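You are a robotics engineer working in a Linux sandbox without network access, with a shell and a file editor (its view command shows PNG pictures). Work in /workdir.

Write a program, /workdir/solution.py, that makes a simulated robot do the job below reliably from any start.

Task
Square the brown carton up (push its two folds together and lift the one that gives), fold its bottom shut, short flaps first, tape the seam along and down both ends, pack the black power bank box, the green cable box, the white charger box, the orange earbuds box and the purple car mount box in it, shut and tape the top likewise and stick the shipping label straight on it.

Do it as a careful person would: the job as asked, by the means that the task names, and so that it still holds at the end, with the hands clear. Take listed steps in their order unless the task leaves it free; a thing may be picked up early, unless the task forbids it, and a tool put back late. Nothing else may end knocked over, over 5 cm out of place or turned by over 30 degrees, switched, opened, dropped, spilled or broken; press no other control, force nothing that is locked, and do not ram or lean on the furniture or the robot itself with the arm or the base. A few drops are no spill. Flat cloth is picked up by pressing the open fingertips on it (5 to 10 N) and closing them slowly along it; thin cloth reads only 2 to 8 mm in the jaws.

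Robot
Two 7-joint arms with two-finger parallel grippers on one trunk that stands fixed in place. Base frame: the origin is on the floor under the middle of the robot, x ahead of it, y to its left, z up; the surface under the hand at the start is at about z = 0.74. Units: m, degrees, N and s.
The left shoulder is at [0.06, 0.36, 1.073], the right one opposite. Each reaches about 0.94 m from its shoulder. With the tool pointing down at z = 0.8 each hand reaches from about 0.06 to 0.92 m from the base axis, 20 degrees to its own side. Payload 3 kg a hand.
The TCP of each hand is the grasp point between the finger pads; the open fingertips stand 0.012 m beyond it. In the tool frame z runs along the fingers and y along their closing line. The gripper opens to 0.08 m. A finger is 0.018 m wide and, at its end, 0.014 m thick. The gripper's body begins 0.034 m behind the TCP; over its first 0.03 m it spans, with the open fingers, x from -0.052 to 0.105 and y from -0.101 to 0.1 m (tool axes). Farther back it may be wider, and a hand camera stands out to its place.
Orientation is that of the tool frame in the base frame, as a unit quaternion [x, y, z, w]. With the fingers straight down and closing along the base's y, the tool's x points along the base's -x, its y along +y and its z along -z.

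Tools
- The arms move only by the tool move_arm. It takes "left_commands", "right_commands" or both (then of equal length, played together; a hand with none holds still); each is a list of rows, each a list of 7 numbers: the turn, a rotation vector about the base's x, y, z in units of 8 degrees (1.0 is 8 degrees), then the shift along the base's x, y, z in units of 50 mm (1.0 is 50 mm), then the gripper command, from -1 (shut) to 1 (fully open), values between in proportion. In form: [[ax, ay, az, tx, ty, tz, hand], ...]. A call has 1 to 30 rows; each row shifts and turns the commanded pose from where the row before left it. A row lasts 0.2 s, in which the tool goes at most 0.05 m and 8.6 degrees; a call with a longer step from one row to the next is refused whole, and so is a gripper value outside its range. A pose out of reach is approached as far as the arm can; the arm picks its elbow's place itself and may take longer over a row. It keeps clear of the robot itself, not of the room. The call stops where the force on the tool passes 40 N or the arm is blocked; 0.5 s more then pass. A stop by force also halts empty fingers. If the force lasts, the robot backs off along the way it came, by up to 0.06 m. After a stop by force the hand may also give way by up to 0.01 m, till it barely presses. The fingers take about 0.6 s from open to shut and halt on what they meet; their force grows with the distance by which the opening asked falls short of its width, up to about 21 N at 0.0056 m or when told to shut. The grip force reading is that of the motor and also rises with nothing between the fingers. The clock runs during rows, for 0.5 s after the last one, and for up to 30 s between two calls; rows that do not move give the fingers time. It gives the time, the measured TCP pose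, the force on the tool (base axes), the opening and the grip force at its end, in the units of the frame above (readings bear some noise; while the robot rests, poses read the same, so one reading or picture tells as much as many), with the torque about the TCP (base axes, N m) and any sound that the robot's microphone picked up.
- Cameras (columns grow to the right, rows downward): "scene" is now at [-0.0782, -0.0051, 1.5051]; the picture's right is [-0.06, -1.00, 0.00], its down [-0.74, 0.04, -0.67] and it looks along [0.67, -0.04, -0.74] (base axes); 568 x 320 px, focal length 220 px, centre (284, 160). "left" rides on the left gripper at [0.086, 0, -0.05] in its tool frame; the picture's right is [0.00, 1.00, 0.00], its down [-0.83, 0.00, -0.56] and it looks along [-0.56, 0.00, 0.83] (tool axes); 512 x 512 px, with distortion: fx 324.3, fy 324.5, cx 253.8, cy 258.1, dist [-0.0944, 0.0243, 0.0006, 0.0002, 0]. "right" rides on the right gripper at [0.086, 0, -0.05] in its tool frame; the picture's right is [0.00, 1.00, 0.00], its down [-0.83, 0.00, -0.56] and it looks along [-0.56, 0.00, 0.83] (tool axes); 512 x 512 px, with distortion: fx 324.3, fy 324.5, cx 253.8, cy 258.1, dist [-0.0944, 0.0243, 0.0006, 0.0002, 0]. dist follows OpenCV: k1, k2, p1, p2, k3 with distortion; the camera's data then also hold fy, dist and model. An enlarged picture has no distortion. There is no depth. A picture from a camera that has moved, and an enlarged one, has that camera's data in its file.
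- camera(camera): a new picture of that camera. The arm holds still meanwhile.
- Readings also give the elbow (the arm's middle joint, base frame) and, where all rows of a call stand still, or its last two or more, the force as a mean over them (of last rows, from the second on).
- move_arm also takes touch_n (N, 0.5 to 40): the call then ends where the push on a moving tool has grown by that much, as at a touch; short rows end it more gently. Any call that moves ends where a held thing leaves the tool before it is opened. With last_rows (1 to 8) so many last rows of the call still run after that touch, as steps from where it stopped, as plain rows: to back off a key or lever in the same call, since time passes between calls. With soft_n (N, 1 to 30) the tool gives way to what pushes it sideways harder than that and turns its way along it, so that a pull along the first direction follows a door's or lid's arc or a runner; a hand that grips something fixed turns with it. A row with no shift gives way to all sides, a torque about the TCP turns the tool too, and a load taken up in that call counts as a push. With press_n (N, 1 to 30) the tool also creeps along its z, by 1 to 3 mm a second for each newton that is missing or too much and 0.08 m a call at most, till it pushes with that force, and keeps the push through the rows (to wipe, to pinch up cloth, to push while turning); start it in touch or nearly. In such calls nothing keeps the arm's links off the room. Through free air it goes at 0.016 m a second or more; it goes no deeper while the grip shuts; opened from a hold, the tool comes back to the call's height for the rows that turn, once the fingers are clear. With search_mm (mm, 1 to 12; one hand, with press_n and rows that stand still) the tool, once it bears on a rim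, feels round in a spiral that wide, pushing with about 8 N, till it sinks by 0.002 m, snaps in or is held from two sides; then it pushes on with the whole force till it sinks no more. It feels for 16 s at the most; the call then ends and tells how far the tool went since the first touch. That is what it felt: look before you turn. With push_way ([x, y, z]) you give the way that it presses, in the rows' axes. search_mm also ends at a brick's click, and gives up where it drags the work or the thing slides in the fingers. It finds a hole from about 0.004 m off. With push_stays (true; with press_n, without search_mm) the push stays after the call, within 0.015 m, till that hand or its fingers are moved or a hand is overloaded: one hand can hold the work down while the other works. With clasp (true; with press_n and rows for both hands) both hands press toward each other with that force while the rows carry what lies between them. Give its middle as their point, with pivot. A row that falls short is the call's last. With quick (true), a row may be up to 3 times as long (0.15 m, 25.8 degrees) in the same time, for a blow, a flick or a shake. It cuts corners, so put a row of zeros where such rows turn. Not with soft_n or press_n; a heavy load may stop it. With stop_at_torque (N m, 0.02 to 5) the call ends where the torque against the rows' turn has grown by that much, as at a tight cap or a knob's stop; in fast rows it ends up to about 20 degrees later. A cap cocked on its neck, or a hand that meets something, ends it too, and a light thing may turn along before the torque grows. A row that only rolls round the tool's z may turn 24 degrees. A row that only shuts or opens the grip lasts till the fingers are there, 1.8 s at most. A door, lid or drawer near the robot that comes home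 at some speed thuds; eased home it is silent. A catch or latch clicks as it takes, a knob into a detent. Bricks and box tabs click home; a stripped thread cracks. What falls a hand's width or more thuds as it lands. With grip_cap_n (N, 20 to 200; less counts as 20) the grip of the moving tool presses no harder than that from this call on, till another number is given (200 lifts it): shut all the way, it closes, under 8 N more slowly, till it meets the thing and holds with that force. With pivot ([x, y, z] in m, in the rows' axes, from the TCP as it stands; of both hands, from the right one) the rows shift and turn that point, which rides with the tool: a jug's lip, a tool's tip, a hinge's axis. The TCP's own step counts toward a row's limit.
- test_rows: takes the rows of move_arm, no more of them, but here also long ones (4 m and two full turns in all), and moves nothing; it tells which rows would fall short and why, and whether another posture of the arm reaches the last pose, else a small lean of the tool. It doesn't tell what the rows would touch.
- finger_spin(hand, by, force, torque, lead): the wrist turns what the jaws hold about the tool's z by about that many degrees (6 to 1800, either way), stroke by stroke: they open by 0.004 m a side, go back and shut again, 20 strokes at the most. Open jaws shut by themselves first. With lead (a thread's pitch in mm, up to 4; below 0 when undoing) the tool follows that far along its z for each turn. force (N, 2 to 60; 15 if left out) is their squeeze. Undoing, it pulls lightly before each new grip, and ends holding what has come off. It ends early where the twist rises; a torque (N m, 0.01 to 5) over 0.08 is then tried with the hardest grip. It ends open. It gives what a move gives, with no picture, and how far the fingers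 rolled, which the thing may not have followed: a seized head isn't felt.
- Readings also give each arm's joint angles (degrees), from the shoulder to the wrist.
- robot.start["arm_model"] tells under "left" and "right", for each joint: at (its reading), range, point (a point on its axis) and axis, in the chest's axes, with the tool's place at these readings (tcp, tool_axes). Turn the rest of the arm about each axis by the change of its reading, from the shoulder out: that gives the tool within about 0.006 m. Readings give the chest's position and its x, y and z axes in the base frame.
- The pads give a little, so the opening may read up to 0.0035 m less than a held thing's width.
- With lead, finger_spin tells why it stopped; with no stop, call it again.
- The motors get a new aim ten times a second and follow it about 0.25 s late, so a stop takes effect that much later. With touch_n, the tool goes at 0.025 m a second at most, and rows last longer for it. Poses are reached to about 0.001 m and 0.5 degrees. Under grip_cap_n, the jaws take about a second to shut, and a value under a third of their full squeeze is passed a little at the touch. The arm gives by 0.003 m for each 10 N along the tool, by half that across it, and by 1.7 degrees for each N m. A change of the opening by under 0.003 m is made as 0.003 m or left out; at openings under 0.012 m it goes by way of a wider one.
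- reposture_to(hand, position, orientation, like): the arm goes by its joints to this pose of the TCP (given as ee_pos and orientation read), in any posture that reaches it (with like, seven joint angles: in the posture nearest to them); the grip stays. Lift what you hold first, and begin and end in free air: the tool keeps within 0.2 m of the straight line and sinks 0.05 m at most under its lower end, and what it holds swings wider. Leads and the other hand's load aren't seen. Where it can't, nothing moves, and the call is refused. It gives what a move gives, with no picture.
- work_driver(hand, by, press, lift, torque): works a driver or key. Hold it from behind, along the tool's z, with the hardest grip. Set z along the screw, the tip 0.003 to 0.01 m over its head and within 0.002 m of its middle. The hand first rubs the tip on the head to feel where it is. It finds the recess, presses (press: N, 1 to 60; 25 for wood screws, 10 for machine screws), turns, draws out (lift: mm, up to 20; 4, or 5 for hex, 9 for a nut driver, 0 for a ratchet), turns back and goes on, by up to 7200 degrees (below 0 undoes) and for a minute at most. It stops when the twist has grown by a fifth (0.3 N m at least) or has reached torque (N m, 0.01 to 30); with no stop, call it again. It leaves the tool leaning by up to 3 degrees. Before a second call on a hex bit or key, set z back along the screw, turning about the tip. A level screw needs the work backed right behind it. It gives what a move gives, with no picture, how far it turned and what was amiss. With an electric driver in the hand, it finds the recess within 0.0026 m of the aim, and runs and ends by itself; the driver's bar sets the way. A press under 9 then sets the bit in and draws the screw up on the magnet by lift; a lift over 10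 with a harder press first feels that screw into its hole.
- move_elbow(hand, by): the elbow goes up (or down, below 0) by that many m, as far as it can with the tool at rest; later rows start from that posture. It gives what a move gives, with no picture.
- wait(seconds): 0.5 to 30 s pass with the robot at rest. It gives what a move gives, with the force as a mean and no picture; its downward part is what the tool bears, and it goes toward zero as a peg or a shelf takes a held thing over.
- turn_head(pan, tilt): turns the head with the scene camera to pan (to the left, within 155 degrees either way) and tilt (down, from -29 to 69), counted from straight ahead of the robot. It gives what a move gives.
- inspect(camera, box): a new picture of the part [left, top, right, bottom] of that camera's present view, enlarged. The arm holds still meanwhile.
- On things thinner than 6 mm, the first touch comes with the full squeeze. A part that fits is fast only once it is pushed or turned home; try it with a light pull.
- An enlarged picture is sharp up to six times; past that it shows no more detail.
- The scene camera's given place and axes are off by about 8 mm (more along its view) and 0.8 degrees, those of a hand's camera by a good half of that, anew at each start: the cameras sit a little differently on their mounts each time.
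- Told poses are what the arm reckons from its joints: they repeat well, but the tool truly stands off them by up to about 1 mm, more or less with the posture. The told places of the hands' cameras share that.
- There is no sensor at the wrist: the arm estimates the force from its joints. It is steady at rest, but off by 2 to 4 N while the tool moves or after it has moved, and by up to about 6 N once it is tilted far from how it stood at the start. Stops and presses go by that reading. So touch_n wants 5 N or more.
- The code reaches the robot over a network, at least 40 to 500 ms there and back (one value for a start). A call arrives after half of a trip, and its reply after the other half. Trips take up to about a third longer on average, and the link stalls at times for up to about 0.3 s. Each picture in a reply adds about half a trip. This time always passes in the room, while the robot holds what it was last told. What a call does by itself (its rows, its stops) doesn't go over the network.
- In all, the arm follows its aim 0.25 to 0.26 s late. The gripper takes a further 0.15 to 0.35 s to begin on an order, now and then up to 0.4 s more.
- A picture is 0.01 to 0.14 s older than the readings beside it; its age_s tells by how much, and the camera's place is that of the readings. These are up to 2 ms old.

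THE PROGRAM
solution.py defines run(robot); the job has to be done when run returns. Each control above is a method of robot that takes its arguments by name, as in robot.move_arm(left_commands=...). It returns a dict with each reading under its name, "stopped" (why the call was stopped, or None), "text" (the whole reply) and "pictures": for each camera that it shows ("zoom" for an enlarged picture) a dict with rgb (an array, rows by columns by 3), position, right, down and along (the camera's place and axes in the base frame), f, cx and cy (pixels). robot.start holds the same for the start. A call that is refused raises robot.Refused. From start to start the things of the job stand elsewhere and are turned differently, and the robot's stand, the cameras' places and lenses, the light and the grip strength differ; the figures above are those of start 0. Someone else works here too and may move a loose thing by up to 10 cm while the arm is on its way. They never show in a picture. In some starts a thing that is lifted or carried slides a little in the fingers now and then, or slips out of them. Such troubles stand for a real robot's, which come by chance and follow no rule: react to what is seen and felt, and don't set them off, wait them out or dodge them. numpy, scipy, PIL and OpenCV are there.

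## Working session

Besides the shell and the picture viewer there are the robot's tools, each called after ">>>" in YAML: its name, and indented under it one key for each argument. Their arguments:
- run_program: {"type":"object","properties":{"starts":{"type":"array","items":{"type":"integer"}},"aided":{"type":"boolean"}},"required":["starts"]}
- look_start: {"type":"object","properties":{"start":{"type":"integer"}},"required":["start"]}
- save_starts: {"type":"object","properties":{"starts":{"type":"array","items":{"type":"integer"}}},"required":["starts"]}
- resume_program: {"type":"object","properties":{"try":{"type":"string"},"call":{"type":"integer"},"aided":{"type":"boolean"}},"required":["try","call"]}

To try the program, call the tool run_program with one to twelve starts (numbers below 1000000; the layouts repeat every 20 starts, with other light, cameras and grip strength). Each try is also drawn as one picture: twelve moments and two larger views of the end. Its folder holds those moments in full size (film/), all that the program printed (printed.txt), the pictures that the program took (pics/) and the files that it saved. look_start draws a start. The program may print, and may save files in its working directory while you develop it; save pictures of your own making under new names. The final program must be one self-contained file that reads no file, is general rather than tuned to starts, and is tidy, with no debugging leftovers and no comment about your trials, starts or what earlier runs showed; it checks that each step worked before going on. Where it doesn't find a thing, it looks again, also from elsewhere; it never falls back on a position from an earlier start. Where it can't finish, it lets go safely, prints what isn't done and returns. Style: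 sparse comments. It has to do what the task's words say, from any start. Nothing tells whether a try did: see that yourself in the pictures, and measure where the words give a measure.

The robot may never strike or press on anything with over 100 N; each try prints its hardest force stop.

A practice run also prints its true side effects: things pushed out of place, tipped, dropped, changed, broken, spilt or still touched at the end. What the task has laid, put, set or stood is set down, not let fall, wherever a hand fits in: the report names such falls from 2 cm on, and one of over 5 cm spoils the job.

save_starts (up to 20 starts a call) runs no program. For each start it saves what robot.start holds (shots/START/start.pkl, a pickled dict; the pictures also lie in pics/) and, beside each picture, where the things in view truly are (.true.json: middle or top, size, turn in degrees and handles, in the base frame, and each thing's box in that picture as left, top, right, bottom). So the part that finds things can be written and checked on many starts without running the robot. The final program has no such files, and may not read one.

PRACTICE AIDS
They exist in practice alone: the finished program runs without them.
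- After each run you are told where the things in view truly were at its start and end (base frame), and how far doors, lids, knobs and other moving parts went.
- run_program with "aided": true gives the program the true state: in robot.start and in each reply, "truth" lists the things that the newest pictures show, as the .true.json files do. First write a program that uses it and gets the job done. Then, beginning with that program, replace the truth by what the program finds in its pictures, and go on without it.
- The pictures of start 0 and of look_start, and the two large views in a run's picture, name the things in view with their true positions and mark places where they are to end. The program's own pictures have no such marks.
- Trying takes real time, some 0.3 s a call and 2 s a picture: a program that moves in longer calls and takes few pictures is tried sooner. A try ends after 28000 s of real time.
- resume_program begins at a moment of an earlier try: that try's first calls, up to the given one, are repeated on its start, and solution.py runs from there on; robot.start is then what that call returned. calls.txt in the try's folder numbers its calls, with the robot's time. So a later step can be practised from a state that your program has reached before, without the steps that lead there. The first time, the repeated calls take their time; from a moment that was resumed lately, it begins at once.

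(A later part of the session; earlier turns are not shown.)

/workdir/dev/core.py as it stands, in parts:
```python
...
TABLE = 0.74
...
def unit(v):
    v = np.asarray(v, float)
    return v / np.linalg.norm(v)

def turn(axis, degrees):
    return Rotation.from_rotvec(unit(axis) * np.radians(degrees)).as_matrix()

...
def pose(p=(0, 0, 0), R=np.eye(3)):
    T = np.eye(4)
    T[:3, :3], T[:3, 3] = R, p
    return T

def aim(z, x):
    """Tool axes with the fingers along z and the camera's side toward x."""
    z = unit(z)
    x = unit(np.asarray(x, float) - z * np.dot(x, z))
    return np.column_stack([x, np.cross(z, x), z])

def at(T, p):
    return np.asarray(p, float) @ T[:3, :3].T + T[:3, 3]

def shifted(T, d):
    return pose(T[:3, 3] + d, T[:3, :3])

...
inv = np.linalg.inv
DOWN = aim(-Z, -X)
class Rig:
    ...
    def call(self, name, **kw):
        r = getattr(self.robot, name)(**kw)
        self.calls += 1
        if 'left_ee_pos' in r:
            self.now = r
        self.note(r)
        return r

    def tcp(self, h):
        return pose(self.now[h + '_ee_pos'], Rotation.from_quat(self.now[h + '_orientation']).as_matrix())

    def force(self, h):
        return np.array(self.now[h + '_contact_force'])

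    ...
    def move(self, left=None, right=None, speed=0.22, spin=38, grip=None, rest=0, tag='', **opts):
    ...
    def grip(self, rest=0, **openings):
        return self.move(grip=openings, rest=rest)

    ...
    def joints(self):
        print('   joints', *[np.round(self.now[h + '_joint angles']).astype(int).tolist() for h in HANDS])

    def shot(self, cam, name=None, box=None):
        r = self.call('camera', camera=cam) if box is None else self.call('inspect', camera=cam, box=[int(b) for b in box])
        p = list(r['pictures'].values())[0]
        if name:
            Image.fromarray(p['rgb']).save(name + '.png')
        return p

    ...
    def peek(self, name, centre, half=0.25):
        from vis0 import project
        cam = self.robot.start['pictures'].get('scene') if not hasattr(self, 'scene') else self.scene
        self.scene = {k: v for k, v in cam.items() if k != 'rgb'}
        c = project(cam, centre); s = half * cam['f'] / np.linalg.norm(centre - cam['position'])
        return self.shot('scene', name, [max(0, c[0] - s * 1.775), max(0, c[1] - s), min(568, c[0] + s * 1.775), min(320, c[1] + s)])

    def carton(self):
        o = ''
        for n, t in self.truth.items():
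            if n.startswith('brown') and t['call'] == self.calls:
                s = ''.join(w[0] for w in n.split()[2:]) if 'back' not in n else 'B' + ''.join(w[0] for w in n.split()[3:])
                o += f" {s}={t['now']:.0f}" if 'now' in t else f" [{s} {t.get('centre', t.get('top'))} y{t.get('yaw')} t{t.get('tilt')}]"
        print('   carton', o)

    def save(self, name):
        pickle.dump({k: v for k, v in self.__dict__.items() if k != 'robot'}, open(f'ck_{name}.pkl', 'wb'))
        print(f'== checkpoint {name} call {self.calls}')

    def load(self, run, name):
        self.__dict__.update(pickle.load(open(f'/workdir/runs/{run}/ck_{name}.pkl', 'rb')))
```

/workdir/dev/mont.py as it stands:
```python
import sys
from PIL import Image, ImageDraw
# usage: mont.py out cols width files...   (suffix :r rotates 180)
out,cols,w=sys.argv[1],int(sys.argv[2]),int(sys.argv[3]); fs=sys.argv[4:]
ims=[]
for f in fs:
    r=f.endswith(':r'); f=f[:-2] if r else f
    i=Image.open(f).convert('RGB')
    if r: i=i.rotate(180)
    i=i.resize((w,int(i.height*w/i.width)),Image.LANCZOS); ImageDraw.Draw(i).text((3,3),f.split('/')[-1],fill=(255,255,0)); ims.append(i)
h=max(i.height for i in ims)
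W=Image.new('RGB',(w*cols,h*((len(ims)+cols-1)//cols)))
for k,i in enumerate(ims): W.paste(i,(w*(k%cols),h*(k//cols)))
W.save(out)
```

>>> resume_program:
  try: "007_start0"
  call: 5
  aided: true

```text
start 0: the program ran to its end; ended at 31 s after 15 calls; force stops 0; side effects: none; picture: runs/008_start0/film.png
truly, at the start (base frame, m): brown carton middle [0.542, 0.046, 0.742], turned -91.0 degrees; black power bank box middle [0.491, 0.25, 0.762], turned -92.0 degrees; brown carton inside top [0.497, 0.046, 0.818], turned -91.0 degrees; green cable box middle [0.576, 0.361, 0.76], turned -92.0 degrees; white charger box middle [0.609, 0.251, 0.765], turned -90.0 degrees; orange earbuds box middle [0.691, 0.361, 0.763], turned -90.0 degrees; purple car mount box middle [0.706, 0.251, 0.765], turned -88.0 degrees; shipping label middle [0.578, -0.502, 0.815], turned -92.0 degrees; picking mat middle [0.591, 0.306, 0.744], turned -90.0 degrees; brown carton back wall middle [0.538, -0.104, 0.751], turned to 178.0 degrees (shut 90.0, open 0.0); brown carton back bottom flap middle [0.45, -0.103, 0.751], turned to 0.0 degrees (shut 90.0, open 0.0); brown carton back top flap middle [0.627, -0.106, 0.751], turned to 0.0 degrees (shut 90.0, open 0.0); brown carton left bottom flap middle [0.457, 0.082, 0.748], turned to 0.0 degrees (shut 90.0, open 0.0); brown carton front bottom flap middle [0.453, 0.047, 0.742], turned to 0.0 degrees (shut 90.0, open 0.0); brown carton left wall middle [0.542, 0.081, 0.748], turned to 2.0 degrees (shut 90.0, open 0.0); brown carton front top flap middle [0.63, 0.044, 0.742], turned to 0.0 degrees (shut 90.0, open 0.0)
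truly, at the end (base frame, m): brown carton middle [0.541, 0.057, 0.742], turned -91.0 degrees; black power bank box middle [0.491, 0.25, 0.762], turned -92.0 degrees; green cable box middle [0.576, 0.361, 0.76], turned -92.0 degrees; white charger box middle [0.609, 0.251, 0.765], turned -90.0 degrees; orange earbuds box middle [0.691, 0.361, 0.763], turned -90.0 degrees; purple car mount box middle [0.706, 0.251, 0.765], turned -88.0 degrees; shipping label middle [0.578, -0.502, 0.815], turned -92.0 degrees; brown carton left wall middle [0.543, 0.136, 0.812], turned to 64.0 degrees (shut 90.0, open 0.0); brown carton left top flap middle [0.628, 0.135, 0.812], turned to 0.0 degrees (shut 90.0, open 0.0); brown carton left bottom flap middle [0.458, 0.138, 0.812], turned to 0.0 degrees (shut 90.0, open 0.0); brown carton right wall middle [0.539, -0.087, 0.81], turned to 64.0 degrees (shut 90.0, open 0.0); picking mat middle [0.591, 0.306, 0.744], turned -90.0 degrees; brown carton right top flap middle [0.624, -0.089, 0.81], turned to -0.0 degrees (shut 90.0, open 0.0); brown carton right bottom flap middle [0.454, -0.086, 0.81], turned to -0.0 degrees (shut 90.0, open 0.0); brown carton back wall middle [0.54, -0.008, 0.88], turned to 116.0 degrees (shut 90.0, open 0.0); brown carton back top flap middle [0.629, -0.01, 0.88], turned to 0.0 degrees (shut 90.0, open 0.0)
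truly, parts that move: brown carton back wall turns from 90 (shut) to 0 (open) degrees: 178 at the start, 55.8 to 178 on the way, 116 at the end; brown carton back bottom flap turns from 90 (shut) to 0 (open) degrees: 0 at the start, 0 to 0 on the way, -0 at the end; brown carton back top flap turns from 90 (shut) to 0 (open) degrees: 0 at the start, 0 to 0 on the way, 0 at the end; brown carton left bottom flap turns from 90 (shut) to 0 (open) degrees: 0 at the start, 0 to 0 on the way, 0 at the end; brown carton front bottom flap turns from 90 (shut) to 0 (open) degrees: 0 at the start, 0 to 0 on the way, 0 at the end; brown carton left wall turns from 90 (shut) to 0 (open) degrees: 2 at the start, 2 to 124.2 on the way, 64 at the end; brown carton front top flap turns from 90 (shut) to 0 (open) degrees: 0 at the start, 0 to 0 on the way, -0 at the end; brown carton left top flap turns from 90 (shut) to 0 (open) degrees: 0 at the start, 0 to 0 on the way, 0 at the end
#6 t11 20 | l [0.544, 0.17, 0.754] e[0, 5, 0] 0d F[0.4, 5.4, 3.5] g40.0/1 | r [0.538, -0.214, 0.8] e[0, -3, 0] 1d F[-0.3, -8.1, -0.4] g40.0/0 
#7 t13 40 | l [0.544, 0.177, 0.773] e[0, 13, -4] 1d F[2.6, 22.1, -2.0] g40.0/0 | r [0.538, -0.205, 0.832] e[0, -10, 0] 1d F[-1.7, -24.1, 2.1] g40.0/0 
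#8 t15 60 | l [0.544, 0.161, 0.816] e[0, 4, 1] 0d F[-0.1, 4.5, 0.8] g40.0/0 | r [0.539, -0.182, 0.852] e[1, -2, 1] 0d F[-0.5, -6.7, 1.9] g40.0/0 
   carton  [ [0.541, 0.045, 0.774] y-91.0 t17] [i [0.496, 0.023, 0.847] y-91.0 tNone] Bw=120 Bbf=-0 Btf=-0 lbf=0 lw=60 ltf=0 rw=60 rbf=-0
#10 t17 90 | l [0.544, 0.136, 0.869] e[1, 3, 1] 0d F[2.0, 4.4, 2.9] g40.0/0 | r [0.539, -0.153, 0.875] e[1, -1, 1] 0d F[0.3, -4.6, 0.7] g40.0/0 
   carton  [ [0.541, 0.031, 0.801] y-91.0 t33] [i [0.496, -0.01, 0.866] y-91.0 tNone] Bw=89 Bbf=-0 Btf=-0 lbf=0 lw=91 ltf=0 rw=91 rbf=-0
== checkpoint sq90 call 11
#12 t20 122 | l [0.543, 0.092, 0.914] e[0, 2, 1] 0d F[1.7, 0.2, 0.1] g40.0/0 | r [0.54, -0.119, 0.888] e[0, 0, 0] 0d F[-0.8, -1.8, -1.0] g40.0/0 
   carton  [ [0.541, 0.008, 0.825] y-90.0 t50] [i [0.495, -0.05, 0.875] y-90.0 tNone] Bw=56 Bbf=-0 Btf=-0 lbf=0 lw=124 ltf=0 rw=124 rbf=-0
== checkpoint sq122 call 13
#14 t22 110 | l [0.543, 0.107, 0.902] e[0, 2, 1] 0d F[3.1, 0.4, 1.5] g40.0/0 | r [0.539, -0.135, 0.882] e[0, 0, 0] 0d F[-0.4, -0.3, -0.6] g40.0/0 
#15 t24 100 | l [0.543, 0.124, 0.883] e[0, 2, 0] 0d F[1.0, 0.2, 0.2] g40.0/0 | r [0.54, -0.142, 0.88] e[1, 0, 1] 0d F[-0.2, -0.6, -0.6] g40.0/0 
#16 t25 92 | l [0.543, 0.141, 0.857] e[0, 2, 0] 0d F[2.1, -0.4, 0.1] g40.0/0 | r [0.539, -0.141, 0.88] e[1, 0, 0] 0d F[0.1, -1.1, -0.6] g40.0/0 
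#17 t27 90 | l [0.544, 0.157, 0.821] e[0, 2, 0] 0d F[2.0, 1.1, 0.4] g40.0/0 | r [0.54, -0.122, 0.889] e[0, 0, 0] 0d F[0.8, -1.2, -0.4] g40.0/0 
   carton  [ [0.541, 0.04, 0.779] y-91.0 t20] [i [0.496, 0.014, 0.851] y-91.0 tNone] Bw=88 Bbf=-0 Btf=-0 lbf=0 lw=92 ltf=0 rw=92 rbf=-0
#19 t30  | l [0.545, 0.208, 0.832] e[1, 2, 1] 0d F[0.7, -1.4, 0.6] g40.0/0 | r [0.54, -0.172, 0.889] e[0, 0, 0] 0d F[-0.8, 0.7, -0.6] g40.0/0 
   carton  [ [0.541, 0.057, 0.742] y-91.0 t0] [i [0.497, 0.058, 0.819] y-91.0 tNone] Bw=116 lbf=0 lw=64 ltf=0 rw=64 rbf=-0 rtf=-0
== checkpoint sqd call 20
```

```bash
cd /workdir; cat > solution.py <<'E'
import sys; sys.path.insert(0,'/workdir/dev')
from core import *
def run(robot):
    b=Rig(robot); b.load('008_start0','sq122')
    C=pose([0.542,0.046,TABLE],turn(Z,-1))
    sd,cd=lambda a:np.sin(np.radians(a)),lambda a:np.cos(np.radians(a))
    def hands(th,ps,fl=None):
        B=np.array([0,-0.108,0.0])
        Lf=B+0.218*np.array([0,cd(ps),sd(ps)])+[0,0,0.004]; Rf=B+0.149*np.array([0,-cd(th-ps),sd(th-ps)])+[0,0,0.003]
        fl=max(0,th-ps-36) if fl is None else fl; fr=max(0,ps-33)
        return (C@pose(Lf,turn(X,-fl)@aim(-Z,Y))@pose([0.009,0,-0.009]), C@pose(Rf,turn(X,fr)@aim(-Z,-Y))@pose([0.009,0,-0.006]))
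    def run_(ths,**k):
        H=[hands(*t) for t in ths]
        b.move([h[0] for h in H],[h[1] for h in H],speed=0.08,rest=2,tag=str(ths[-1]),**k)
    b.call('wait',seconds=15); print(b.force('left'),b.force('right'))
    run_([(110,45),(100,38),(90,25)]); b.shot('scene'); b.carton()
    run_([(80,20),(70,15),(60,10)]); b.shot('scene'); b.carton()
    b.move(shifted(b.cmd['left'],[0,0.03,0.0]),shifted(b.cmd['right'],[0,-0.05,0]),speed=0.05,rest=2)
    b.peek('c',C[:3,3]+[0,0,.08],0.2); b.carton()
    b.call('wait',seconds=10); b.shot('scene'); b.carton()
E
```

```text
(no output)
```

>>> resume_program:
  try: "008_start0"
  call: 13
  aided: true

```text
start 0: the program ran to its end; ended at 55 s after 9 calls; force stops 0; side effects: none; picture: runs/009_start0/film.png
truly, at the start (base frame, m): brown carton middle [0.542, 0.046, 0.742], turned -91.0 degrees; black power bank box middle [0.491, 0.25, 0.762], turned -92.0 degrees; brown carton inside top [0.497, 0.046, 0.818], turned -91.0 degrees; green cable box middle [0.576, 0.361, 0.76], turned -92.0 degrees; white charger box middle [0.609, 0.251, 0.765], turned -90.0 degrees; orange earbuds box middle [0.691, 0.361, 0.763], turned -90.0 degrees; purple car mount box middle [0.706, 0.251, 0.765], turned -88.0 degrees; shipping label middle [0.578, -0.502, 0.815], turned -92.0 degrees; picking mat middle [0.591, 0.306, 0.744], turned -90.0 degrees; brown carton back wall middle [0.538, -0.104, 0.751], turned to 178.0 degrees (shut 90.0, open 0.0); brown carton back bottom flap middle [0.45, -0.103, 0.751], turned to 0.0 degrees (shut 90.0, open 0.0); brown carton back top flap middle [0.627, -0.106, 0.751], turned to 0.0 degrees (shut 90.0, open 0.0); brown carton left bottom flap middle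 [0.457, 0.082, 0.748], turned to 0.0 degrees (shut 90.0, open 0.0); brown carton front bottom flap middle [0.453, 0.047, 0.742], turned to 0.0 degrees (shut 90.0, open 0.0); brown carton left wall middle [0.542, 0.081, 0.748], turned to 2.0 degrees (shut 90.0, open 0.0); brown carton front top flap middle [0.63, 0.044, 0.742], turned to 0.0 degrees (shut 90.0, open 0.0)
truly, at the end (base frame, m): brown carton middle [0.541, 0.034, 0.742], turned -91.0 degrees; black power bank box middle [0.491, 0.25, 0.762], turned -92.0 degrees; green cable box middle [0.576, 0.361, 0.76], turned -92.0 degrees; white charger box middle [0.609, 0.251, 0.765], turned -90.0 degrees; orange earbuds box middle [0.691, 0.361, 0.763], turned -90.0 degrees; purple car mount box middle [0.706, 0.251, 0.765], turned -88.0 degrees; shipping label middle [0.578, -0.502, 0.815], turned -92.0 degrees; brown carton left wall middle [0.543, 0.122, 0.815], turned to 70.8 degrees (shut 90.0, open 0.0); brown carton left bottom flap middle [0.458, 0.124, 0.815], turned to 0.0 degrees (shut 90.0, open 0.0); brown carton left top flap middle [0.628, 0.12, 0.815], turned to 0.0 degrees (shut 90.0, open 0.0); brown carton right wall middle [0.538, -0.102, 0.814], turned to 70.8 degrees (shut 90.0, open 0.0); picking mat middle [0.591, 0.306, 0.744], turned -90.0 degrees; brown carton right top flap middle [0.623, -0.104, 0.814], turned to -0.0 degrees (shut 90.0, open 0.0); brown carton right bottom flap middle [0.453, -0.1, 0.814], turned to -0.0 degrees (shut 90.0, open 0.0); red tape gun middle [0.6, -0.319, 0.769], turned 11.0 degrees; brown carton front bottom flap middle [0.452, 0.037, 0.742], turned to -0.0 degrees (shut 90.0, open 0.0)
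truly, parts that move: brown carton back wall turns from 90 (shut) to 0 (open) degrees: 178 at the start, 55.8 to 178 on the way, 109.2 at the end; brown carton back bottom flap turns from 90 (shut) to 0 (open) degrees: 0 at the start, 0 to 0 on the way, 0 at the end; brown carton back top flap turns from 90 (shut) to 0 (open) degrees: 0 at the start, 0 to 0 on the way, 0 at the end; brown carton left bottom flap turns from 90 (shut) to 0 (open) degrees: 0 at the start, 0 to 0 on the way, 0 at the end; brown carton front bottom flap turns from 90 (shut) to 0 (open) degrees: 0 at the start, 0 to 0 on the way, -0 at the end; brown carton left wall turns from 90 (shut) to 0 (open) degrees: 2 at the start, 2 to 124.2 on the way, 70.8 at the end; brown carton front top flap turns from 90 (shut) to 0 (open) degrees: 0 at the start, 0 to 0 on the way, -0 at the end; brown carton left top flap turns from 90 (shut) to 0 (open) degrees: 0 at the start, 0 to 0 on the way, 0 at the end
[1.7 0.2 0.1] [-0.8 -1.6 -1.4]
#15 t39 (90, 25) | l [0.544, 0.15, 0.84] e[0, 2, 0] 0d F[1.5, 0.7, 2.5] g40.0/0 | r [0.539, -0.134, 0.884] e[0, 0, 0] 0d F[-1.0, -1.0, -0.3] g40.0/0 
   carton  [ [0.54, 0.036, 0.787] y-91.0 t25] [i [0.495, 0.005, 0.857] y-91.0 tNone] Bw=88 Bbf=0 Btf=0 lbf=0 lw=92 ltf=0 rw=92 rbf=-0
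#17 t41 (60, 10) | l [0.544, 0.166, 0.789] e[0, 2, 0] 0d F[-0.7, -2.1, 1.4] g40.0/0 | r [0.538, -0.167, 0.863] e[0, 0, 0] 0d F[-0.9, 0.3, 0.1] g40.0/0 
   carton  [ [0.541, 0.034, 0.742] y-91.0 t0] [i [0.496, 0.036, 0.818] y-91.0 tNone] Bw=109 lbf=0 lw=71 ftf=-0 ltf=0 rw=71 rbf=-0
#19 t43  | l [0.544, 0.196, 0.789] e[0, 2, 0] 0d F[0.2, -0.3, 0.7] g40.0/0 | r [0.538, -0.217, 0.863] e[0, 0, 0] 0d F[0.1, 0.9, -1.4] g40.0/0 
   carton  [ [0.541, 0.034, 0.742] y-91.0 t0] [i [0.496, 0.036, 0.818] y-91.0 tNone] lbf=0 lw=71 ltf=0 rw=71 rbf=-0 rtf=-0
   carton  [ [0.541, 0.034, 0.742] y-91.0 t0] [i [0.496, 0.036, 0.818] y-91.0 tNone] lbf=0 lw=71 ltf=0 rw=71 rbf=-0 rtf=-0
```

```bash
cd /workdir
cat > solution.py <<'E'
import sys; sys.path.insert(0,'/workdir/dev')
from core import *
def run(robot):
    b=Rig(robot); b.load('008_start0','sqd')
    C=pose([0.541,0.057,TABLE],turn(Z,-1))
    sd,cd=lambda a:np.sin(np.radians(a)),lambda a:np.cos(np.radians(a))
    R0=aim(-Z,-Y)
    b.move(shifted(b.cmd['left'],[0,0.1,0.15]),shifted(b.cmd['right'],[0,0,0.06]),grip=dict(right=0.06))
    th0=64; y0=-0.11-0.15*cd(th0)+0.025
    b.move(None,C@pose([0,y0,0.15*sd(th0)+0.03],R0))
    def P(th,dy=0,pre=0.002): return C@pose([0,y0+0.15*(cd(th0)-cd(th))+dy,0.15*sd(th)+0.007+0.012-pre],R0)
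    b.move(None,P(64),speed=0.05,rest=2); b.shot('scene'); b.carton()
    b.move(None,[P(t) for t in (70,76,82,90)],speed=0.05,rest=2); b.shot('scene'); b.carton()
    b.move(None,[P(t) for t in (98,106,115,125)],speed=0.05,rest=2); b.shot('scene'); b.carton()
    E=P(150); E[1,3]=P(125)[1,3]+0.01
    b.move(None,E,speed=0.05,rest=2);b.peek('a',C[:3,3]+[0,0,.08],0.2); b.carton()
    b.call('wait',seconds=3)
    b.move(None,[shifted(E,[0,-0.04,0.055]),shifted(E,[0,-0.1,0.08]),shifted(E,[0,-0.15,0.12])],speed=0.06,rest=2)
    b.peek('b',C[:3,3]+[0,0,.08],0.2); b.carton()
    b.save('square')
E
```

```text
(no output)
```

>>> resume_program:
  try: "008_start0"
  call: 20
  aided: true

```text
start 0: the program ran to its end; ended at 51 s after 13 calls; force stops 1, the hardest at 48 N; side effects: none; picture: runs/010_start0/film.png
truly, at the start (base frame, m): brown carton middle [0.542, 0.046, 0.742], turned -91.0 degrees; black power bank box middle [0.491, 0.25, 0.762], turned -92.0 degrees; brown carton inside top [0.497, 0.046, 0.818], turned -91.0 degrees; green cable box middle [0.576, 0.361, 0.76], turned -92.0 degrees; white charger box middle [0.609, 0.251, 0.765], turned -90.0 degrees; orange earbuds box middle [0.691, 0.361, 0.763], turned -90.0 degrees; purple car mount box middle [0.706, 0.251, 0.765], turned -88.0 degrees; shipping label middle [0.578, -0.502, 0.815], turned -92.0 degrees; picking mat middle [0.591, 0.306, 0.744], turned -90.0 degrees; brown carton back wall middle [0.538, -0.104, 0.751], turned to 178.0 degrees (shut 90.0, open 0.0); brown carton back bottom flap middle [0.45, -0.103, 0.751], turned to 0.0 degrees (shut 90.0, open 0.0); brown carton back top flap middle [0.627, -0.106, 0.751], turned to 0.0 degrees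 (shut 90.0, open 0.0); brown carton left bottom flap middle [0.457, 0.082, 0.748], turned to 0.0 degrees (shut 90.0, open 0.0); brown carton front bottom flap middle [0.453, 0.047, 0.742], turned to 0.0 degrees (shut 90.0, open 0.0); brown carton left wall middle [0.542, 0.081, 0.748], turned to 2.0 degrees (shut 90.0, open 0.0); brown carton front top flap middle [0.63, 0.044, 0.742], turned to 0.0 degrees (shut 90.0, open 0.0)
truly, at the end (base frame, m): brown carton middle [0.544, 0.083, 0.742], turned -91.0 degrees; black power bank box middle [0.491, 0.255, 0.762], turned -92.0 degrees; brown carton inside top [0.5, 0.084, 0.818], turned -91.0 degrees; green cable box middle [0.577, 0.365, 0.76], turned -92.0 degrees; white charger box middle [0.609, 0.255, 0.765], turned -91.0 degrees; orange earbuds box middle [0.692, 0.364, 0.763], turned -91.0 degrees; purple car mount box middle [0.706, 0.254, 0.765], turned -89.0 degrees; shipping label middle [0.578, -0.502, 0.815], turned -92.0 degrees; brown carton back wall middle [0.544, 0.008, 0.875], turned to 120.3 degrees (shut 90.0, open 0.0); brown carton right wall middle [0.543, -0.066, 0.808], turned to 59.7 degrees (shut 90.0, open 0.0); brown carton back bottom flap middle [0.455, 0.009, 0.875], turned to 0.0 degrees (shut 90.0, open 0.0); brown carton back top flap middle [0.632, 0.007, 0.875], turned to 0.0 degrees (shut 90.0, open 0.0); brown carton right bottom flap middle [0.458, -0.065, 0.807], turned to -0.0 degrees (shut 90.0, open 0.0); brown carton right top flap middle [0.628, -0.067, 0.807], turned to -0.0 degrees (shut 90.0, open 0.0); brown carton left wall middle [0.545, 0.157, 0.809], turned to 59.7 degrees (shut 90.0, open 0.0); picking mat middle [0.592, 0.31, 0.744], turned -91.0 degrees
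truly, parts that move: brown carton back wall turns from 90 (shut) to 0 (open) degrees: 178 at the start, 55.8 to 178 on the way, 120.3 at the end; brown carton back bottom flap turns from 90 (shut) to 0 (open) degrees: 0 at the start, 0 to 0 on the way, 0 at the end; brown carton back top flap turns from 90 (shut) to 0 (open) degrees: 0 at the start, 0 to 0 on the way, 0 at the end; brown carton left bottom flap turns from 90 (shut) to 0 (open) degrees: 0 at the start, 0 to 0 on the way, 0 at the end; brown carton front bottom flap turns from 90 (shut) to 0 (open) degrees: 0 at the start, -0.1 to 0.1 on the way, 0.1 at the end; brown carton left wall turns from 90 (shut) to 0 (open) degrees: 2 at the start, 2 to 124.2 on the way, 59.7 at the end; brown carton front top flap turns from 90 (shut) to 0 (open) degrees: 0 at the start, -0.1 to 0 on the way, 0 at the end; brown carton right wall turns from 90 (shut) to 0 (open) degrees: 124.2 at the start, 59.7 to 124.2 on the way, 59.7 at the end
#21 t32  | l [0.544, 0.308, 0.982] e[0, 2, 1] 0d F[1.7, -2.3, -0.9] g40.0/0 | r [0.54, -0.172, 0.948] e[1, 0, -1] 0d F[-0.8, -0.6, -1.6] g60.0/0 
#22 t33  | r [0.539, -0.094, 0.904] e[1, 0, -1] 1d F[0.6, 0.4, -0.9] g60.0/0 
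#23 t35  | r [0.539, -0.094, 0.892] e[1, 0, 1] 0d F[0.6, -0.3, 1.0] g60.0/0 
   carton  [ [0.542, 0.061, 0.742] y-91.0 t0] [i [0.497, 0.062, 0.818] y-91.0 tNone] Bw=118 Bbf=0 Btf=0 fbf=0 ftf=0 rw=62 rbf=-0 rtf=-0
#25 t38  | r [0.54, -0.028, 0.907] e[1, 0, 0] 0d F[-1.0, -0.1, -0.2] g60.0/0 
   carton  [ [0.542, 0.061, 0.742] y-91.0 t0] [i [0.497, 0.062, 0.818] y-91.0 tNone] Bw=118 Bbf=0 Btf=0 fbf=0 lw=62 rw=62 rbf=-0 rtf=-0
#27 t42  | r [0.543, 0.055, 0.893] e[2, -3, 13] 1d F[-5.5, -14.7, 27.1] g60.2/0 
   carton  [ [0.544, 0.078, 0.742] y-91.0 t0] [i [0.499, 0.079, 0.818] y-91.0 tNone] Bw=117 Bbf=0 Btf=0 lbf=0 lw=63 ltf=0 rw=63 rbf=-0
#29 t43  | r [0.544, 0.056, 0.891] e[2, -12, 59] 1d F[0.2, -0.3, -1.1] g60.0/0 {'stopped': 'stopped in row 2 (right hand): the force on the tool passed its limit at 48 N (the readings are from after the', 'stops so far': '1, the hardest at 48 N'}
   carton  [ [0.544, 0.083, 0.742] y-91.0 t0] [i [0.5, 0.084, 0.818] y-91.0 tNone] Bw=120 Bbf=0 Btf=0 lbf=0 lw=60 ltf=0 rw=60 rbf=-0
#32 t51  | r [0.542, -0.082, 0.954] e[0, 0, 2] 0d F[0.1, 0.9, -1.1] g60.0/0 {'stops so far': '1, the hardest at 48 N'}
   carton  [ [0.544, 0.083, 0.742] y-91.0 t0] [i [0.5, 0.084, 0.818] y-91.0 tNone] Bw=120 Bbf=0 Btf=0 lw=60 rw=60 rbf=-0 rtf=-0
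== checkpoint square call 33
```

```bash
cd /workdir
cat > solution.py <<'E'
import sys; sys.path.insert(0,'/workdir/dev')
from core import *
def run(robot):
    b=Rig(robot)
    G=pose([0.6,-0.319,0.769],turn(Z,11))
    g=pose([-0.04,-0.0164,-0.002],DOWN)
    b.move(pose([0.45,0.45,1.1],DOWN),shifted(G@g,[0,0,0.1]),grip=dict(right=0.05))
    b.move(None,G@g,speed=0.1,rest=2)
    b.grip(right=0,rest=5)
    b.shot('right','g0'); print(b.truth['red tape gun'])
    b.move(None,shifted(G@g,[0,0,0.1]),speed=0.1,rest=3)
    b.shot('right','g1'); print(b.truth['red tape gun']); print(b.now['right_moment'])
    b.save('lifted')
    def gun(p,n):
        # roller centre at p; n: angle of 'down' in the gun frame
        R=np.column_stack([-Z,X,-Y])@turn(Z,-n)
        return pose(p,R)@pose([-0.1415,0.0505,0])@g
    b.move(None,shifted(G@g,[-0.05,0.05,0.3]))
    b.move(None,gun([0.66,-0.03,0.85],-30),rest=3); b.joints()
    b.shot('right','g2'); print(b.truth['red tape gun']); print(b.now['right_moment'])
    b.peek('g3',np.array([0.6,0,0.9]),0.25)
    b.save('upright')
E
```

```text
(no output)
```

>>> run_program:
  starts: [0]
  aided: true

```text
start 0: the program ran to its end; ended at 16 s after 10 calls; force stops 1, the hardest at 40 N; side effects: tape gun is still touched; picture: runs/011_start0/film.png
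truly, at the start (base frame, m): brown carton middle [0.542, 0.046, 0.742], turned -91.0 degrees; black power bank box middle [0.491, 0.25, 0.762], turned -92.0 degrees; brown carton inside top [0.497, 0.046, 0.818], turned -91.0 degrees; green cable box middle [0.576, 0.361, 0.76], turned -92.0 degrees; white charger box middle [0.609, 0.251, 0.765], turned -90.0 degrees; orange earbuds box middle [0.691, 0.361, 0.763], turned -90.0 degrees; purple car mount box middle [0.706, 0.251, 0.765], turned -88.0 degrees; shipping label middle [0.578, -0.502, 0.815], turned -92.0 degrees; picking mat middle [0.591, 0.306, 0.744], turned -90.0 degrees; brown carton back wall middle [0.538, -0.104, 0.751], turned to 178.0 degrees (shut 90.0, open 0.0); brown carton back bottom flap middle [0.45, -0.103, 0.751], turned to 0.0 degrees (shut 90.0, open 0.0); brown carton back top flap middle [0.627, -0.106, 0.751], turned to 0.0 degrees (shut 90.0, open 0.0); brown carton left bottom flap middle [0.457, 0.082, 0.748], turned to 0.0 degrees (shut 90.0, open 0.0); brown carton front bottom flap middle [0.453, 0.047, 0.742], turned to 0.0 degrees (shut 90.0, open 0.0); brown carton left wall middle [0.542, 0.081, 0.748], turned to 2.0 degrees (shut 90.0, open 0.0); brown carton front top flap middle [0.63, 0.044, 0.742], turned to 0.0 degrees (shut 90.0, open 0.0)
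truly, at the end (base frame, m): brown carton middle [0.542, 0.046, 0.742], turned -91.0 degrees; black power bank box middle [0.491, 0.25, 0.762], turned -92.0 degrees; brown carton inside top [0.497, 0.046, 0.818], turned -91.0 degrees; green cable box middle [0.576, 0.361, 0.76], turned -92.0 degrees; white charger box middle [0.609, 0.251, 0.765], turned -90.0 degrees; orange earbuds box middle [0.691, 0.361, 0.763], turned -90.0 degrees; purple car mount box middle [0.706, 0.251, 0.765], turned -88.0 degrees; shipping label middle [0.578, -0.502, 0.815], turned -92.0 degrees; red tape gun middle [0.631, -0.009, 1.002], turned 38.0 degrees; brown carton back top flap middle [0.627, -0.106, 0.751], turned to 0.0 degrees (shut 90.0, open 0.0); brown carton back wall middle [0.538, -0.104, 0.751], turned to 178.0 degrees (shut 90.0, open 0.0); brown carton front top flap middle [0.63, 0.044, 0.742], turned to 0.0 degrees (shut 90.0, open 0.0); brown carton left top flap middle [0.627, 0.079, 0.748], turned to 0.0 degrees (shut 90.0, open 0.0); brown carton left wall middle [0.542, 0.081, 0.748], turned to 2.0 degrees (shut 90.0, open 0.0); brown carton back bottom flap middle [0.45, -0.103, 0.751], turned to 0.0 degrees (shut 90.0, open 0.0); brown carton front bottom flap middle [0.453, 0.047, 0.742], turned to 0.0 degrees (shut 90.0, open 0.0)
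truly, parts that move: brown carton back wall turns from 90 (shut) to 0 (open) degrees: 178 at the start, 178 to 178 on the way, 178 at the end; brown carton back bottom flap turns from 90 (shut) to 0 (open) degrees: 0 at the start, 0 to 0 on the way, 0 at the end; brown carton back top flap turns from 90 (shut) to 0 (open) degrees: 0 at the start, 0 to 0 on the way, 0 at the end; brown carton left bottom flap turns from 90 (shut) to 0 (open) degrees: 0 at the start, 0 to 0 on the way, 0 at the end; brown carton front bottom flap turns from 90 (shut) to 0 (open) degrees: 0 at the start, 0 to 0 on the way, 0 at the end; brown carton left wall turns from 90 (shut) to 0 (open) degrees: 2 at the start, 2 to 2 on the way, 2 at the end; brown carton front top flap turns from 90 (shut) to 0 (open) degrees: 0 at the start, 0 to 0 on the way, 0 at the end; brown carton right top flap turns from 90 (shut) to 0 (open) degrees: -0 at the start, -0 to -0 on the way, -0 at the end
#1 t2  | l [0.45, 0.45, 1.1] e[-1, 1, 0] 0d F[-0.9, -1.6, 1.6] g80.0/0 | r [0.564, -0.344, 0.867] e[0, -1, 0] 0d F[-1.3, 0.7, -0.6] g50.0/0 
#2 t4  | r [0.564, -0.343, 0.774] e[1, 0, 7] 0d F[-0.2, -0.7, -0.4] g50.0/0 {'stopped': 'stopped in row 7 (right hand): the force on the tool passed its limit at 40 N (the readings are from after the', 'stops so far': '1, the hardest at 40 N'}
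#3 t6  | r [0.564, -0.343, 0.774] e[0, 0, 1] 0d F[-0.6, -0.8, -0.5] g22.0/21 {'stops so far': '1, the hardest at 40 N'}
{'name': 'red tape gun', 'centre': [0.6, -0.318, 0.769], 'size': [0.307, 0.125, 0.058], 'yaw': 11.0, 'tilt': 0, 'foot_top_z': [0.74, 0.798], 'handles': [[0.511, -0.353, 0.769]], 'call': 4}
#5 t9  | r [0.564, -0.343, 0.868] e[0, 0, 1] 0d F[0.3, 0.1, -4.9] g22.0/21 {'stops so far': '1, the hardest at 40 N'}
{'name': 'red tape gun', 'centre': [0.598, -0.318, 0.855], 'size': [0.307, 0.125, 0.058], 'yaw': 11.0, 'tilt': 10, 'foot_top_z': [0.801, 0.91], 'handles': [[0.511, -0.352, 0.871]], 'call': 6}
[-0.25, 0.32, 0.09]
== checkpoint lifted call 6
#7 t11  | r [0.514, -0.293, 1.067] e[0, 0, 0] 0d F[0.4, -0.1, -5.2] g22.0/21 {'stops so far': '1, the hardest at 40 N'}
#8 t15  | r [0.599, -0.029, 1.024] e[0, -1, -1] 0d F[-0.4, -0.5, -4.2] g22.0/21 {'stops so far': '1, the hardest at 40 N'}
   joints [-8, -27, -5, 142, -2, 65, -11] [10, 22, 4, 119, 100, 80, 8]
{'name': 'red tape gun', 'centre': [0.631, -0.009, 1.002], 'size': [0.307, 0.125, 0.058], 'yaw': 38.0, 'tilt': 108, 'foot_top_z': [0.838, 1.166], 'handles': [[0.573, -0.043, 1.069]], 'call': 9}
[-0.2, 0.28, 0.49]
== checkpoint upright call 10
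```

```bash
cd /workdir/runs/011_start0; python3 ../../dev/mont.py ../../tmp/m.png 4 400 g0.png g1.png g2.png g3.png
```

```text
(no output)
```

View /workdir/tmp/m.png

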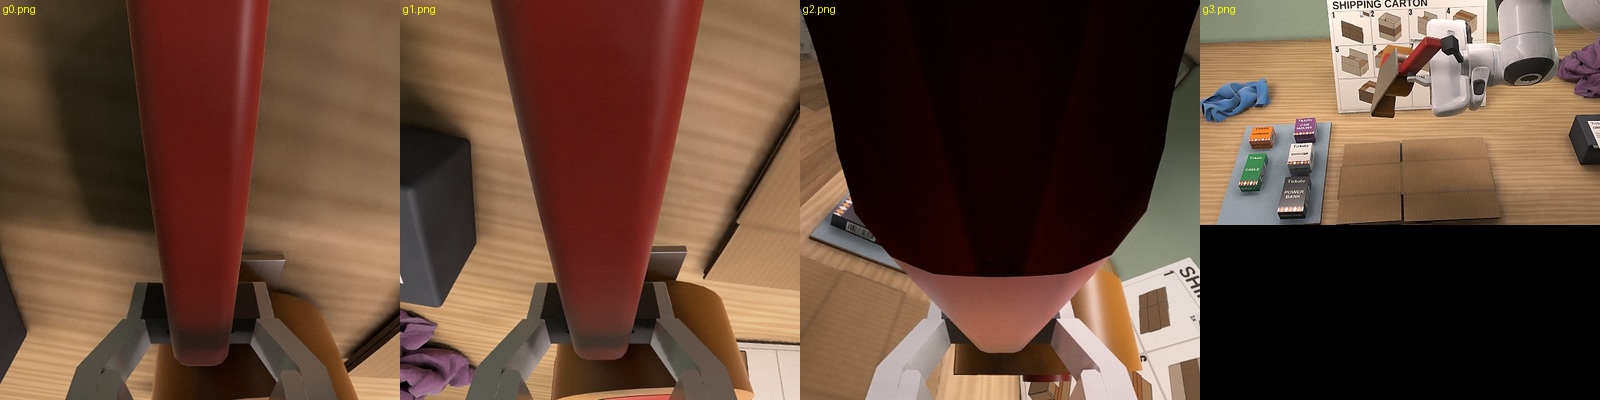

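```bash
cd /workdir; cat >> dev/core.py <<'E'

def true_gun(b):
    t = b.truth['red tape gun']; T = b.tcp('right')
    c, h = np.array(t['centre']), np.array(t['handles'][0])
    v = T[:3, 1] * b.__dict__.get('vsign', 1)
    u = unit(c - h - 0.0164 * v); v = unit(v - u * (u @ v))
    G = pose(c, np.column_stack([u, v, np.cross(u, v)]))
    g = inv(G) @ T
    print('   grasp in gun', np.round(g[:3, 3], 4), 'droop', round(np.degrees(np.arcsin(g[0, 2])), 1), 'twist', round(np.degrees(np.arcsin(g[0, 1])), 1), 'roller', np.round(at(G, [0.1415, -0.0505, 0]), 3), t['tilt'], t['call'] == b.calls)
    return g
E
cat > solution.py <<'E'
import sys; sys.path.insert(0,'/workdir/dev')
from core import *
def run(robot):
    b=Rig(robot); b.load('011_start0','upright')
    b.shot('scene'); g=true_gun(b)
    def gun(p,n):
        R=np.column_stack([-Z,X,-Y])@turn(Z,-n)
        return pose(p,R)@pose([-0.1415,0.0505,0])@g
    LH=aim([0,-0.5,-1],-Y)
    b.move(pose([0.54,0.12,0.8],LH),gun([0.64,-0.1,0.8],-30),grip=dict(left=0.07),rest=3)
    b.move(pose([0.54,0.12,0.757],LH),speed=0.05,rest=3)
    b.shot('scene'); g=true_gun(b)
    b.move(None,gun([0.64,-0.1,0.768],-30),speed=0.05,rest=3); print(b.now['right_moment'])
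    b.move(None,gun([0.64,-0.1,0.7605],-30),speed=0.05,rest=3); print(b.now['right_moment'])
    b.shot('scene'); true_gun(b)
    for x in (0.62,0.58,0.52):
        b.move(None,gun([x,-0.1,0.7605],-30),speed=0.05,rest=3); print(b.now['right_moment'])
    b.peek('t1',np.array([0.56,-0.1,0.8]),0.12); true_gun(b)
    b.save('laid')
    b.move(None,gun([0.50,-0.1,0.80],-30),speed=0.05,rest=3); print(b.now['right_moment'])
    b.peek('t2',np.array([0.56,-0.1,0.8]),0.12); true_gun(b)
    b.shot('left','t3')
    print(b.now['text']); print(b.truth.keys())
E
```

```text
(no output)
```

>>> resume_program:
  try: "011_start0"
  call: 10
  aided: true

```text
start 0: the program ran to its end; ended at 36 s after 14 calls; force stops 1, the hardest at 40 N; side effects: order carton left is still touched; order carton left bottom is still touched; tape gun is still touched; picture: runs/012_start0/film.png
truly, at the start (base frame, m): brown carton middle [0.542, 0.046, 0.742], turned -91.0 degrees; black power bank box middle [0.491, 0.25, 0.762], turned -92.0 degrees; brown carton inside top [0.497, 0.046, 0.818], turned -91.0 degrees; green cable box middle [0.576, 0.361, 0.76], turned -92.0 degrees; white charger box middle [0.609, 0.251, 0.765], turned -90.0 degrees; orange earbuds box middle [0.691, 0.361, 0.763], turned -90.0 degrees; purple car mount box middle [0.706, 0.251, 0.765], turned -88.0 degrees; shipping label middle [0.578, -0.502, 0.815], turned -92.0 degrees; picking mat middle [0.591, 0.306, 0.744], turned -90.0 degrees; brown carton back wall middle [0.538, -0.104, 0.751], turned to 178.0 degrees (shut 90.0, open 0.0); brown carton back bottom flap middle [0.45, -0.103, 0.751], turned to 0.0 degrees (shut 90.0, open 0.0); brown carton back top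 flap middle [0.627, -0.106, 0.751], turned to 0.0 degrees (shut 90.0, open 0.0); brown carton left bottom flap middle [0.457, 0.082, 0.748], turned to 0.0 degrees (shut 90.0, open 0.0); brown carton front bottom flap middle [0.453, 0.047, 0.742], turned to 0.0 degrees (shut 90.0, open 0.0); brown carton left wall middle [0.542, 0.081, 0.748], turned to 2.0 degrees (shut 90.0, open 0.0); brown carton front top flap middle [0.63, 0.044, 0.742], turned to 0.0 degrees (shut 90.0, open 0.0)
truly, at the end (base frame, m): brown carton middle [0.542, 0.046, 0.742], turned -91.0 degrees; black power bank box middle [0.491, 0.25, 0.762], turned -92.0 degrees; brown carton inside top [0.497, 0.047, 0.818], turned -91.0 degrees; green cable box middle [0.576, 0.361, 0.76], turned -92.0 degrees; white charger box middle [0.609, 0.251, 0.765], turned -90.0 degrees; orange earbuds box middle [0.691, 0.361, 0.763], turned -90.0 degrees; shipping label middle [0.578, -0.502, 0.815], turned -92.0 degrees; brown carton left wall middle [0.543, 0.081, 0.748], turned to 2.0 degrees (shut 90.0, open 0.0); red tape gun middle [0.474, -0.1, 0.947], turned -1.0 degrees; brown carton left bottom flap middle [0.458, 0.083, 0.748], turned to 0.0 degrees (shut 90.0, open 0.0); brown carton left top flap middle [0.628, 0.079, 0.748], turned to 0.0 degrees (shut 90.0, open 0.0); brown carton front bottom flap middle [0.453, 0.048, 0.742], turned to 0.1 degrees (shut 90.0, open 0.0); brown carton front top flap middle [0.631, 0.044, 0.742], turned to 0.1 degrees (shut 90.0, open 0.0); picking mat middle [0.591, 0.306, 0.744], turned -90.0 degrees; brown carton back bottom flap middle [0.45, -0.102, 0.751], turned to 0.0 degrees (shut 90.0, open 0.0); brown carton back wall middle [0.539, -0.104,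 0.751], turned to 178.0 degrees (shut 90.0, open 0.0)
truly, parts that move: brown carton back wall turns from 90 (shut) to 0 (open) degrees: 178 at the start, 178 to 178 on the way, 178 at the end; brown carton back bottom flap turns from 90 (shut) to 0 (open) degrees: 0 at the start, 0 to 0 on the way, 0 at the end; brown carton back top flap turns from 90 (shut) to 0 (open) degrees: 0 at the start, 0 to 0.6 on the way, 0.6 at the end; brown carton left bottom flap turns from 90 (shut) to 0 (open) degrees: 0 at the start, 0 to 0 on the way, 0 at the end; brown carton front bottom flap turns from 90 (shut) to 0 (open) degrees: 0 at the start, 0 to 0.1 on the way, 0.1 at the end; brown carton left wall turns from 90 (shut) to 0 (open) degrees: 2 at the start, 2 to 2 on the way, 2 at the end; brown carton front top flap turns from 90 (shut) to 0 (open) degrees: 0 at the start, 0 to 0.1 on the way, 0.1 at the end; brown carton left top flap turns from 90 (shut) to 0 (open) degrees: 0 at the start, 0 to 0 on the way, 0 at the end
#16 t26  | r [0.579, -0.106, 0.937] e[1, 0, 3] 1d F[0.2, 0.3, 3.3] g22.0/21 {'stops so far': '1, the hardest at 40 N'}
[-0.04, 0.02, 0.6]
   grasp in gun [-0.0395 -0.0168  0.0062] droop 21.5 twist 0.7 roller [ 0.643 -0.1    0.765] 90 True
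#18 t28  | r [0.56, -0.107, 0.937] e[1, -1, 3] 1d F[1.6, 0.9, 3.9] g22.0/21 {'stops so far': '1, the hardest at 40 N'}
[0.08, -0.18, 0.49]
#19 t30  | r [0.52, -0.107, 0.937] e[2, -1, 3] 1d F[0.3, 0.3, 4.4] g22.0/21 {'stops so far': '1, the hardest at 40 N'}
[0.24, -0.29, 0.56]
#20 t33  | r [0.46, -0.107, 0.937] e[2, -1, 3] 1d F[0.4, 0.0, 3.7] g22.0/22 {'stops so far': '1, the hardest at 40 N'}
[0.02, -0.3, 0.47]
   grasp in gun [-0.0392 -0.0168  0.0061] droop 21.0 twist 0.5 roller [ 0.525 -0.102  0.765] 90 True
== checkpoint laid call 21
#22 t35  | r [0.44, -0.106, 0.973] e[1, 0, -1] 0d F[0.7, 0.4, -5.8] g22.0/21 {'stops so far': '1, the hardest at 40 N'}
[0.15, 0.28, 0.54]
   grasp in gun [-0.04   -0.0167  0.0061] droop 21.7 twist 0.7 roller [ 0.501 -0.1    0.799] 90 True
time: 35.2
left_ee_pos: [0.5402, 0.1194, 0.7629]
left_orientation: [-0.687, 0.69, -0.161, -0.163]
left_contact_force: [-1.7, -1.7, 19.9]
left_mean force: [-1.81, -1.77, 19.81]
left_moment: [0.27, 0.4, -0.05]
left_finger_gap: 0.07
left_grasp_force: 0.1
left_joint angles: [5.8, 33.3, 19.6, 128.0, 54.4, 17.3, 59.3]
left_elbow: [0.2952, 0.308, 1.2939]
right_ee_pos: [0.4396, -0.1061, 0.9733]
right_orientation: [0.466, 0.665, 0.533, -0.236]
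right_contact_force: [0.7, 0.4, -5.8]
right_mean force: [0.61, 0.41, -5.66]
right_moment: [0.15, 0.28, 0.54]
right_finger_gap: 0.022
right_grasp_force: 20.7
right_joint angles: [12.9, -6.5, 4.4, 155.4, 105.0, 59.9, 0.8]
right_elbow: [0.1029, -0.3439, 1.3959]
right joints allow a turn about the tool's z of: [110.0, -210.0]
chest position: [-0.0002, -0.0001, 1.0731]
chest axes: [[1.0, 0.0, 0.0003], [0.0, 1.0, 0.0001], [-0.0003, -0.0001, 1.0]]
head pan, tilt: [-3.4, 47.9]
stops so far: 1, the hardest at 40 N
dict_keys(['brown carton', 'black power bank box', 'brown carton inside', 'green cable box', 'white charger box', 'orange earbuds box', 'purple car mount box', 'shipping label', 'picking mat', 'brown carton back wall', 'brown carton back bottom flap', 'brown carton back top flap', 'brown carton left bottom flap', 'brown carton front bottom flap', 'brown carton left wall', 'brown carton front top flap', 'red tape gun', 'label feeder', 'brown carton right top flap', 'brown carton right wall', 'brown carton left top flap'])
```

```bash
cd /workdir/runs/012_start0; python3 ../../dev/mont.py ../../tmp/m.png 2 700 t1.png t2.png; head -5 printed.txt
```

```text
   grasp in gun [-0.0396 -0.0168  0.0059] droop 21.2 twist 0.2 roller [0.654 0.043 0.863] 108 True
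#12 t20  | l [0.539, 0.12, 0.799] e[-1, 0, -1] 0d F[-0.4, -2.4, 1.1] g70.0/0 | r [0.58, -0.107, 0.973] e[1, -1, -1] 0d F[-0.5, 0.0, -3.8] g22.0/21 {'stops so far': '1, the hardest at 40 N'}
#13 t22  | l [0.54, 0.119, 0.763] e[0, -1, 6] 0d F[-3.4, -1.6, 20.3] g70.0/0 {'stops so far': '1, the hardest at 40 N'}
   grasp in gun [-0.0398 -0.0169  0.006 ] droop 21.6 twist 0.8 roller [ 0.643 -0.098  0.801] 90 True
#15 t25  | r [0.579, -0.107, 0.941] e[0, -1, -1] 0d F[0.3, -0.1, -3.7] g22.0/21 {'stops so far': '1, the hardest at 40 N'}
```

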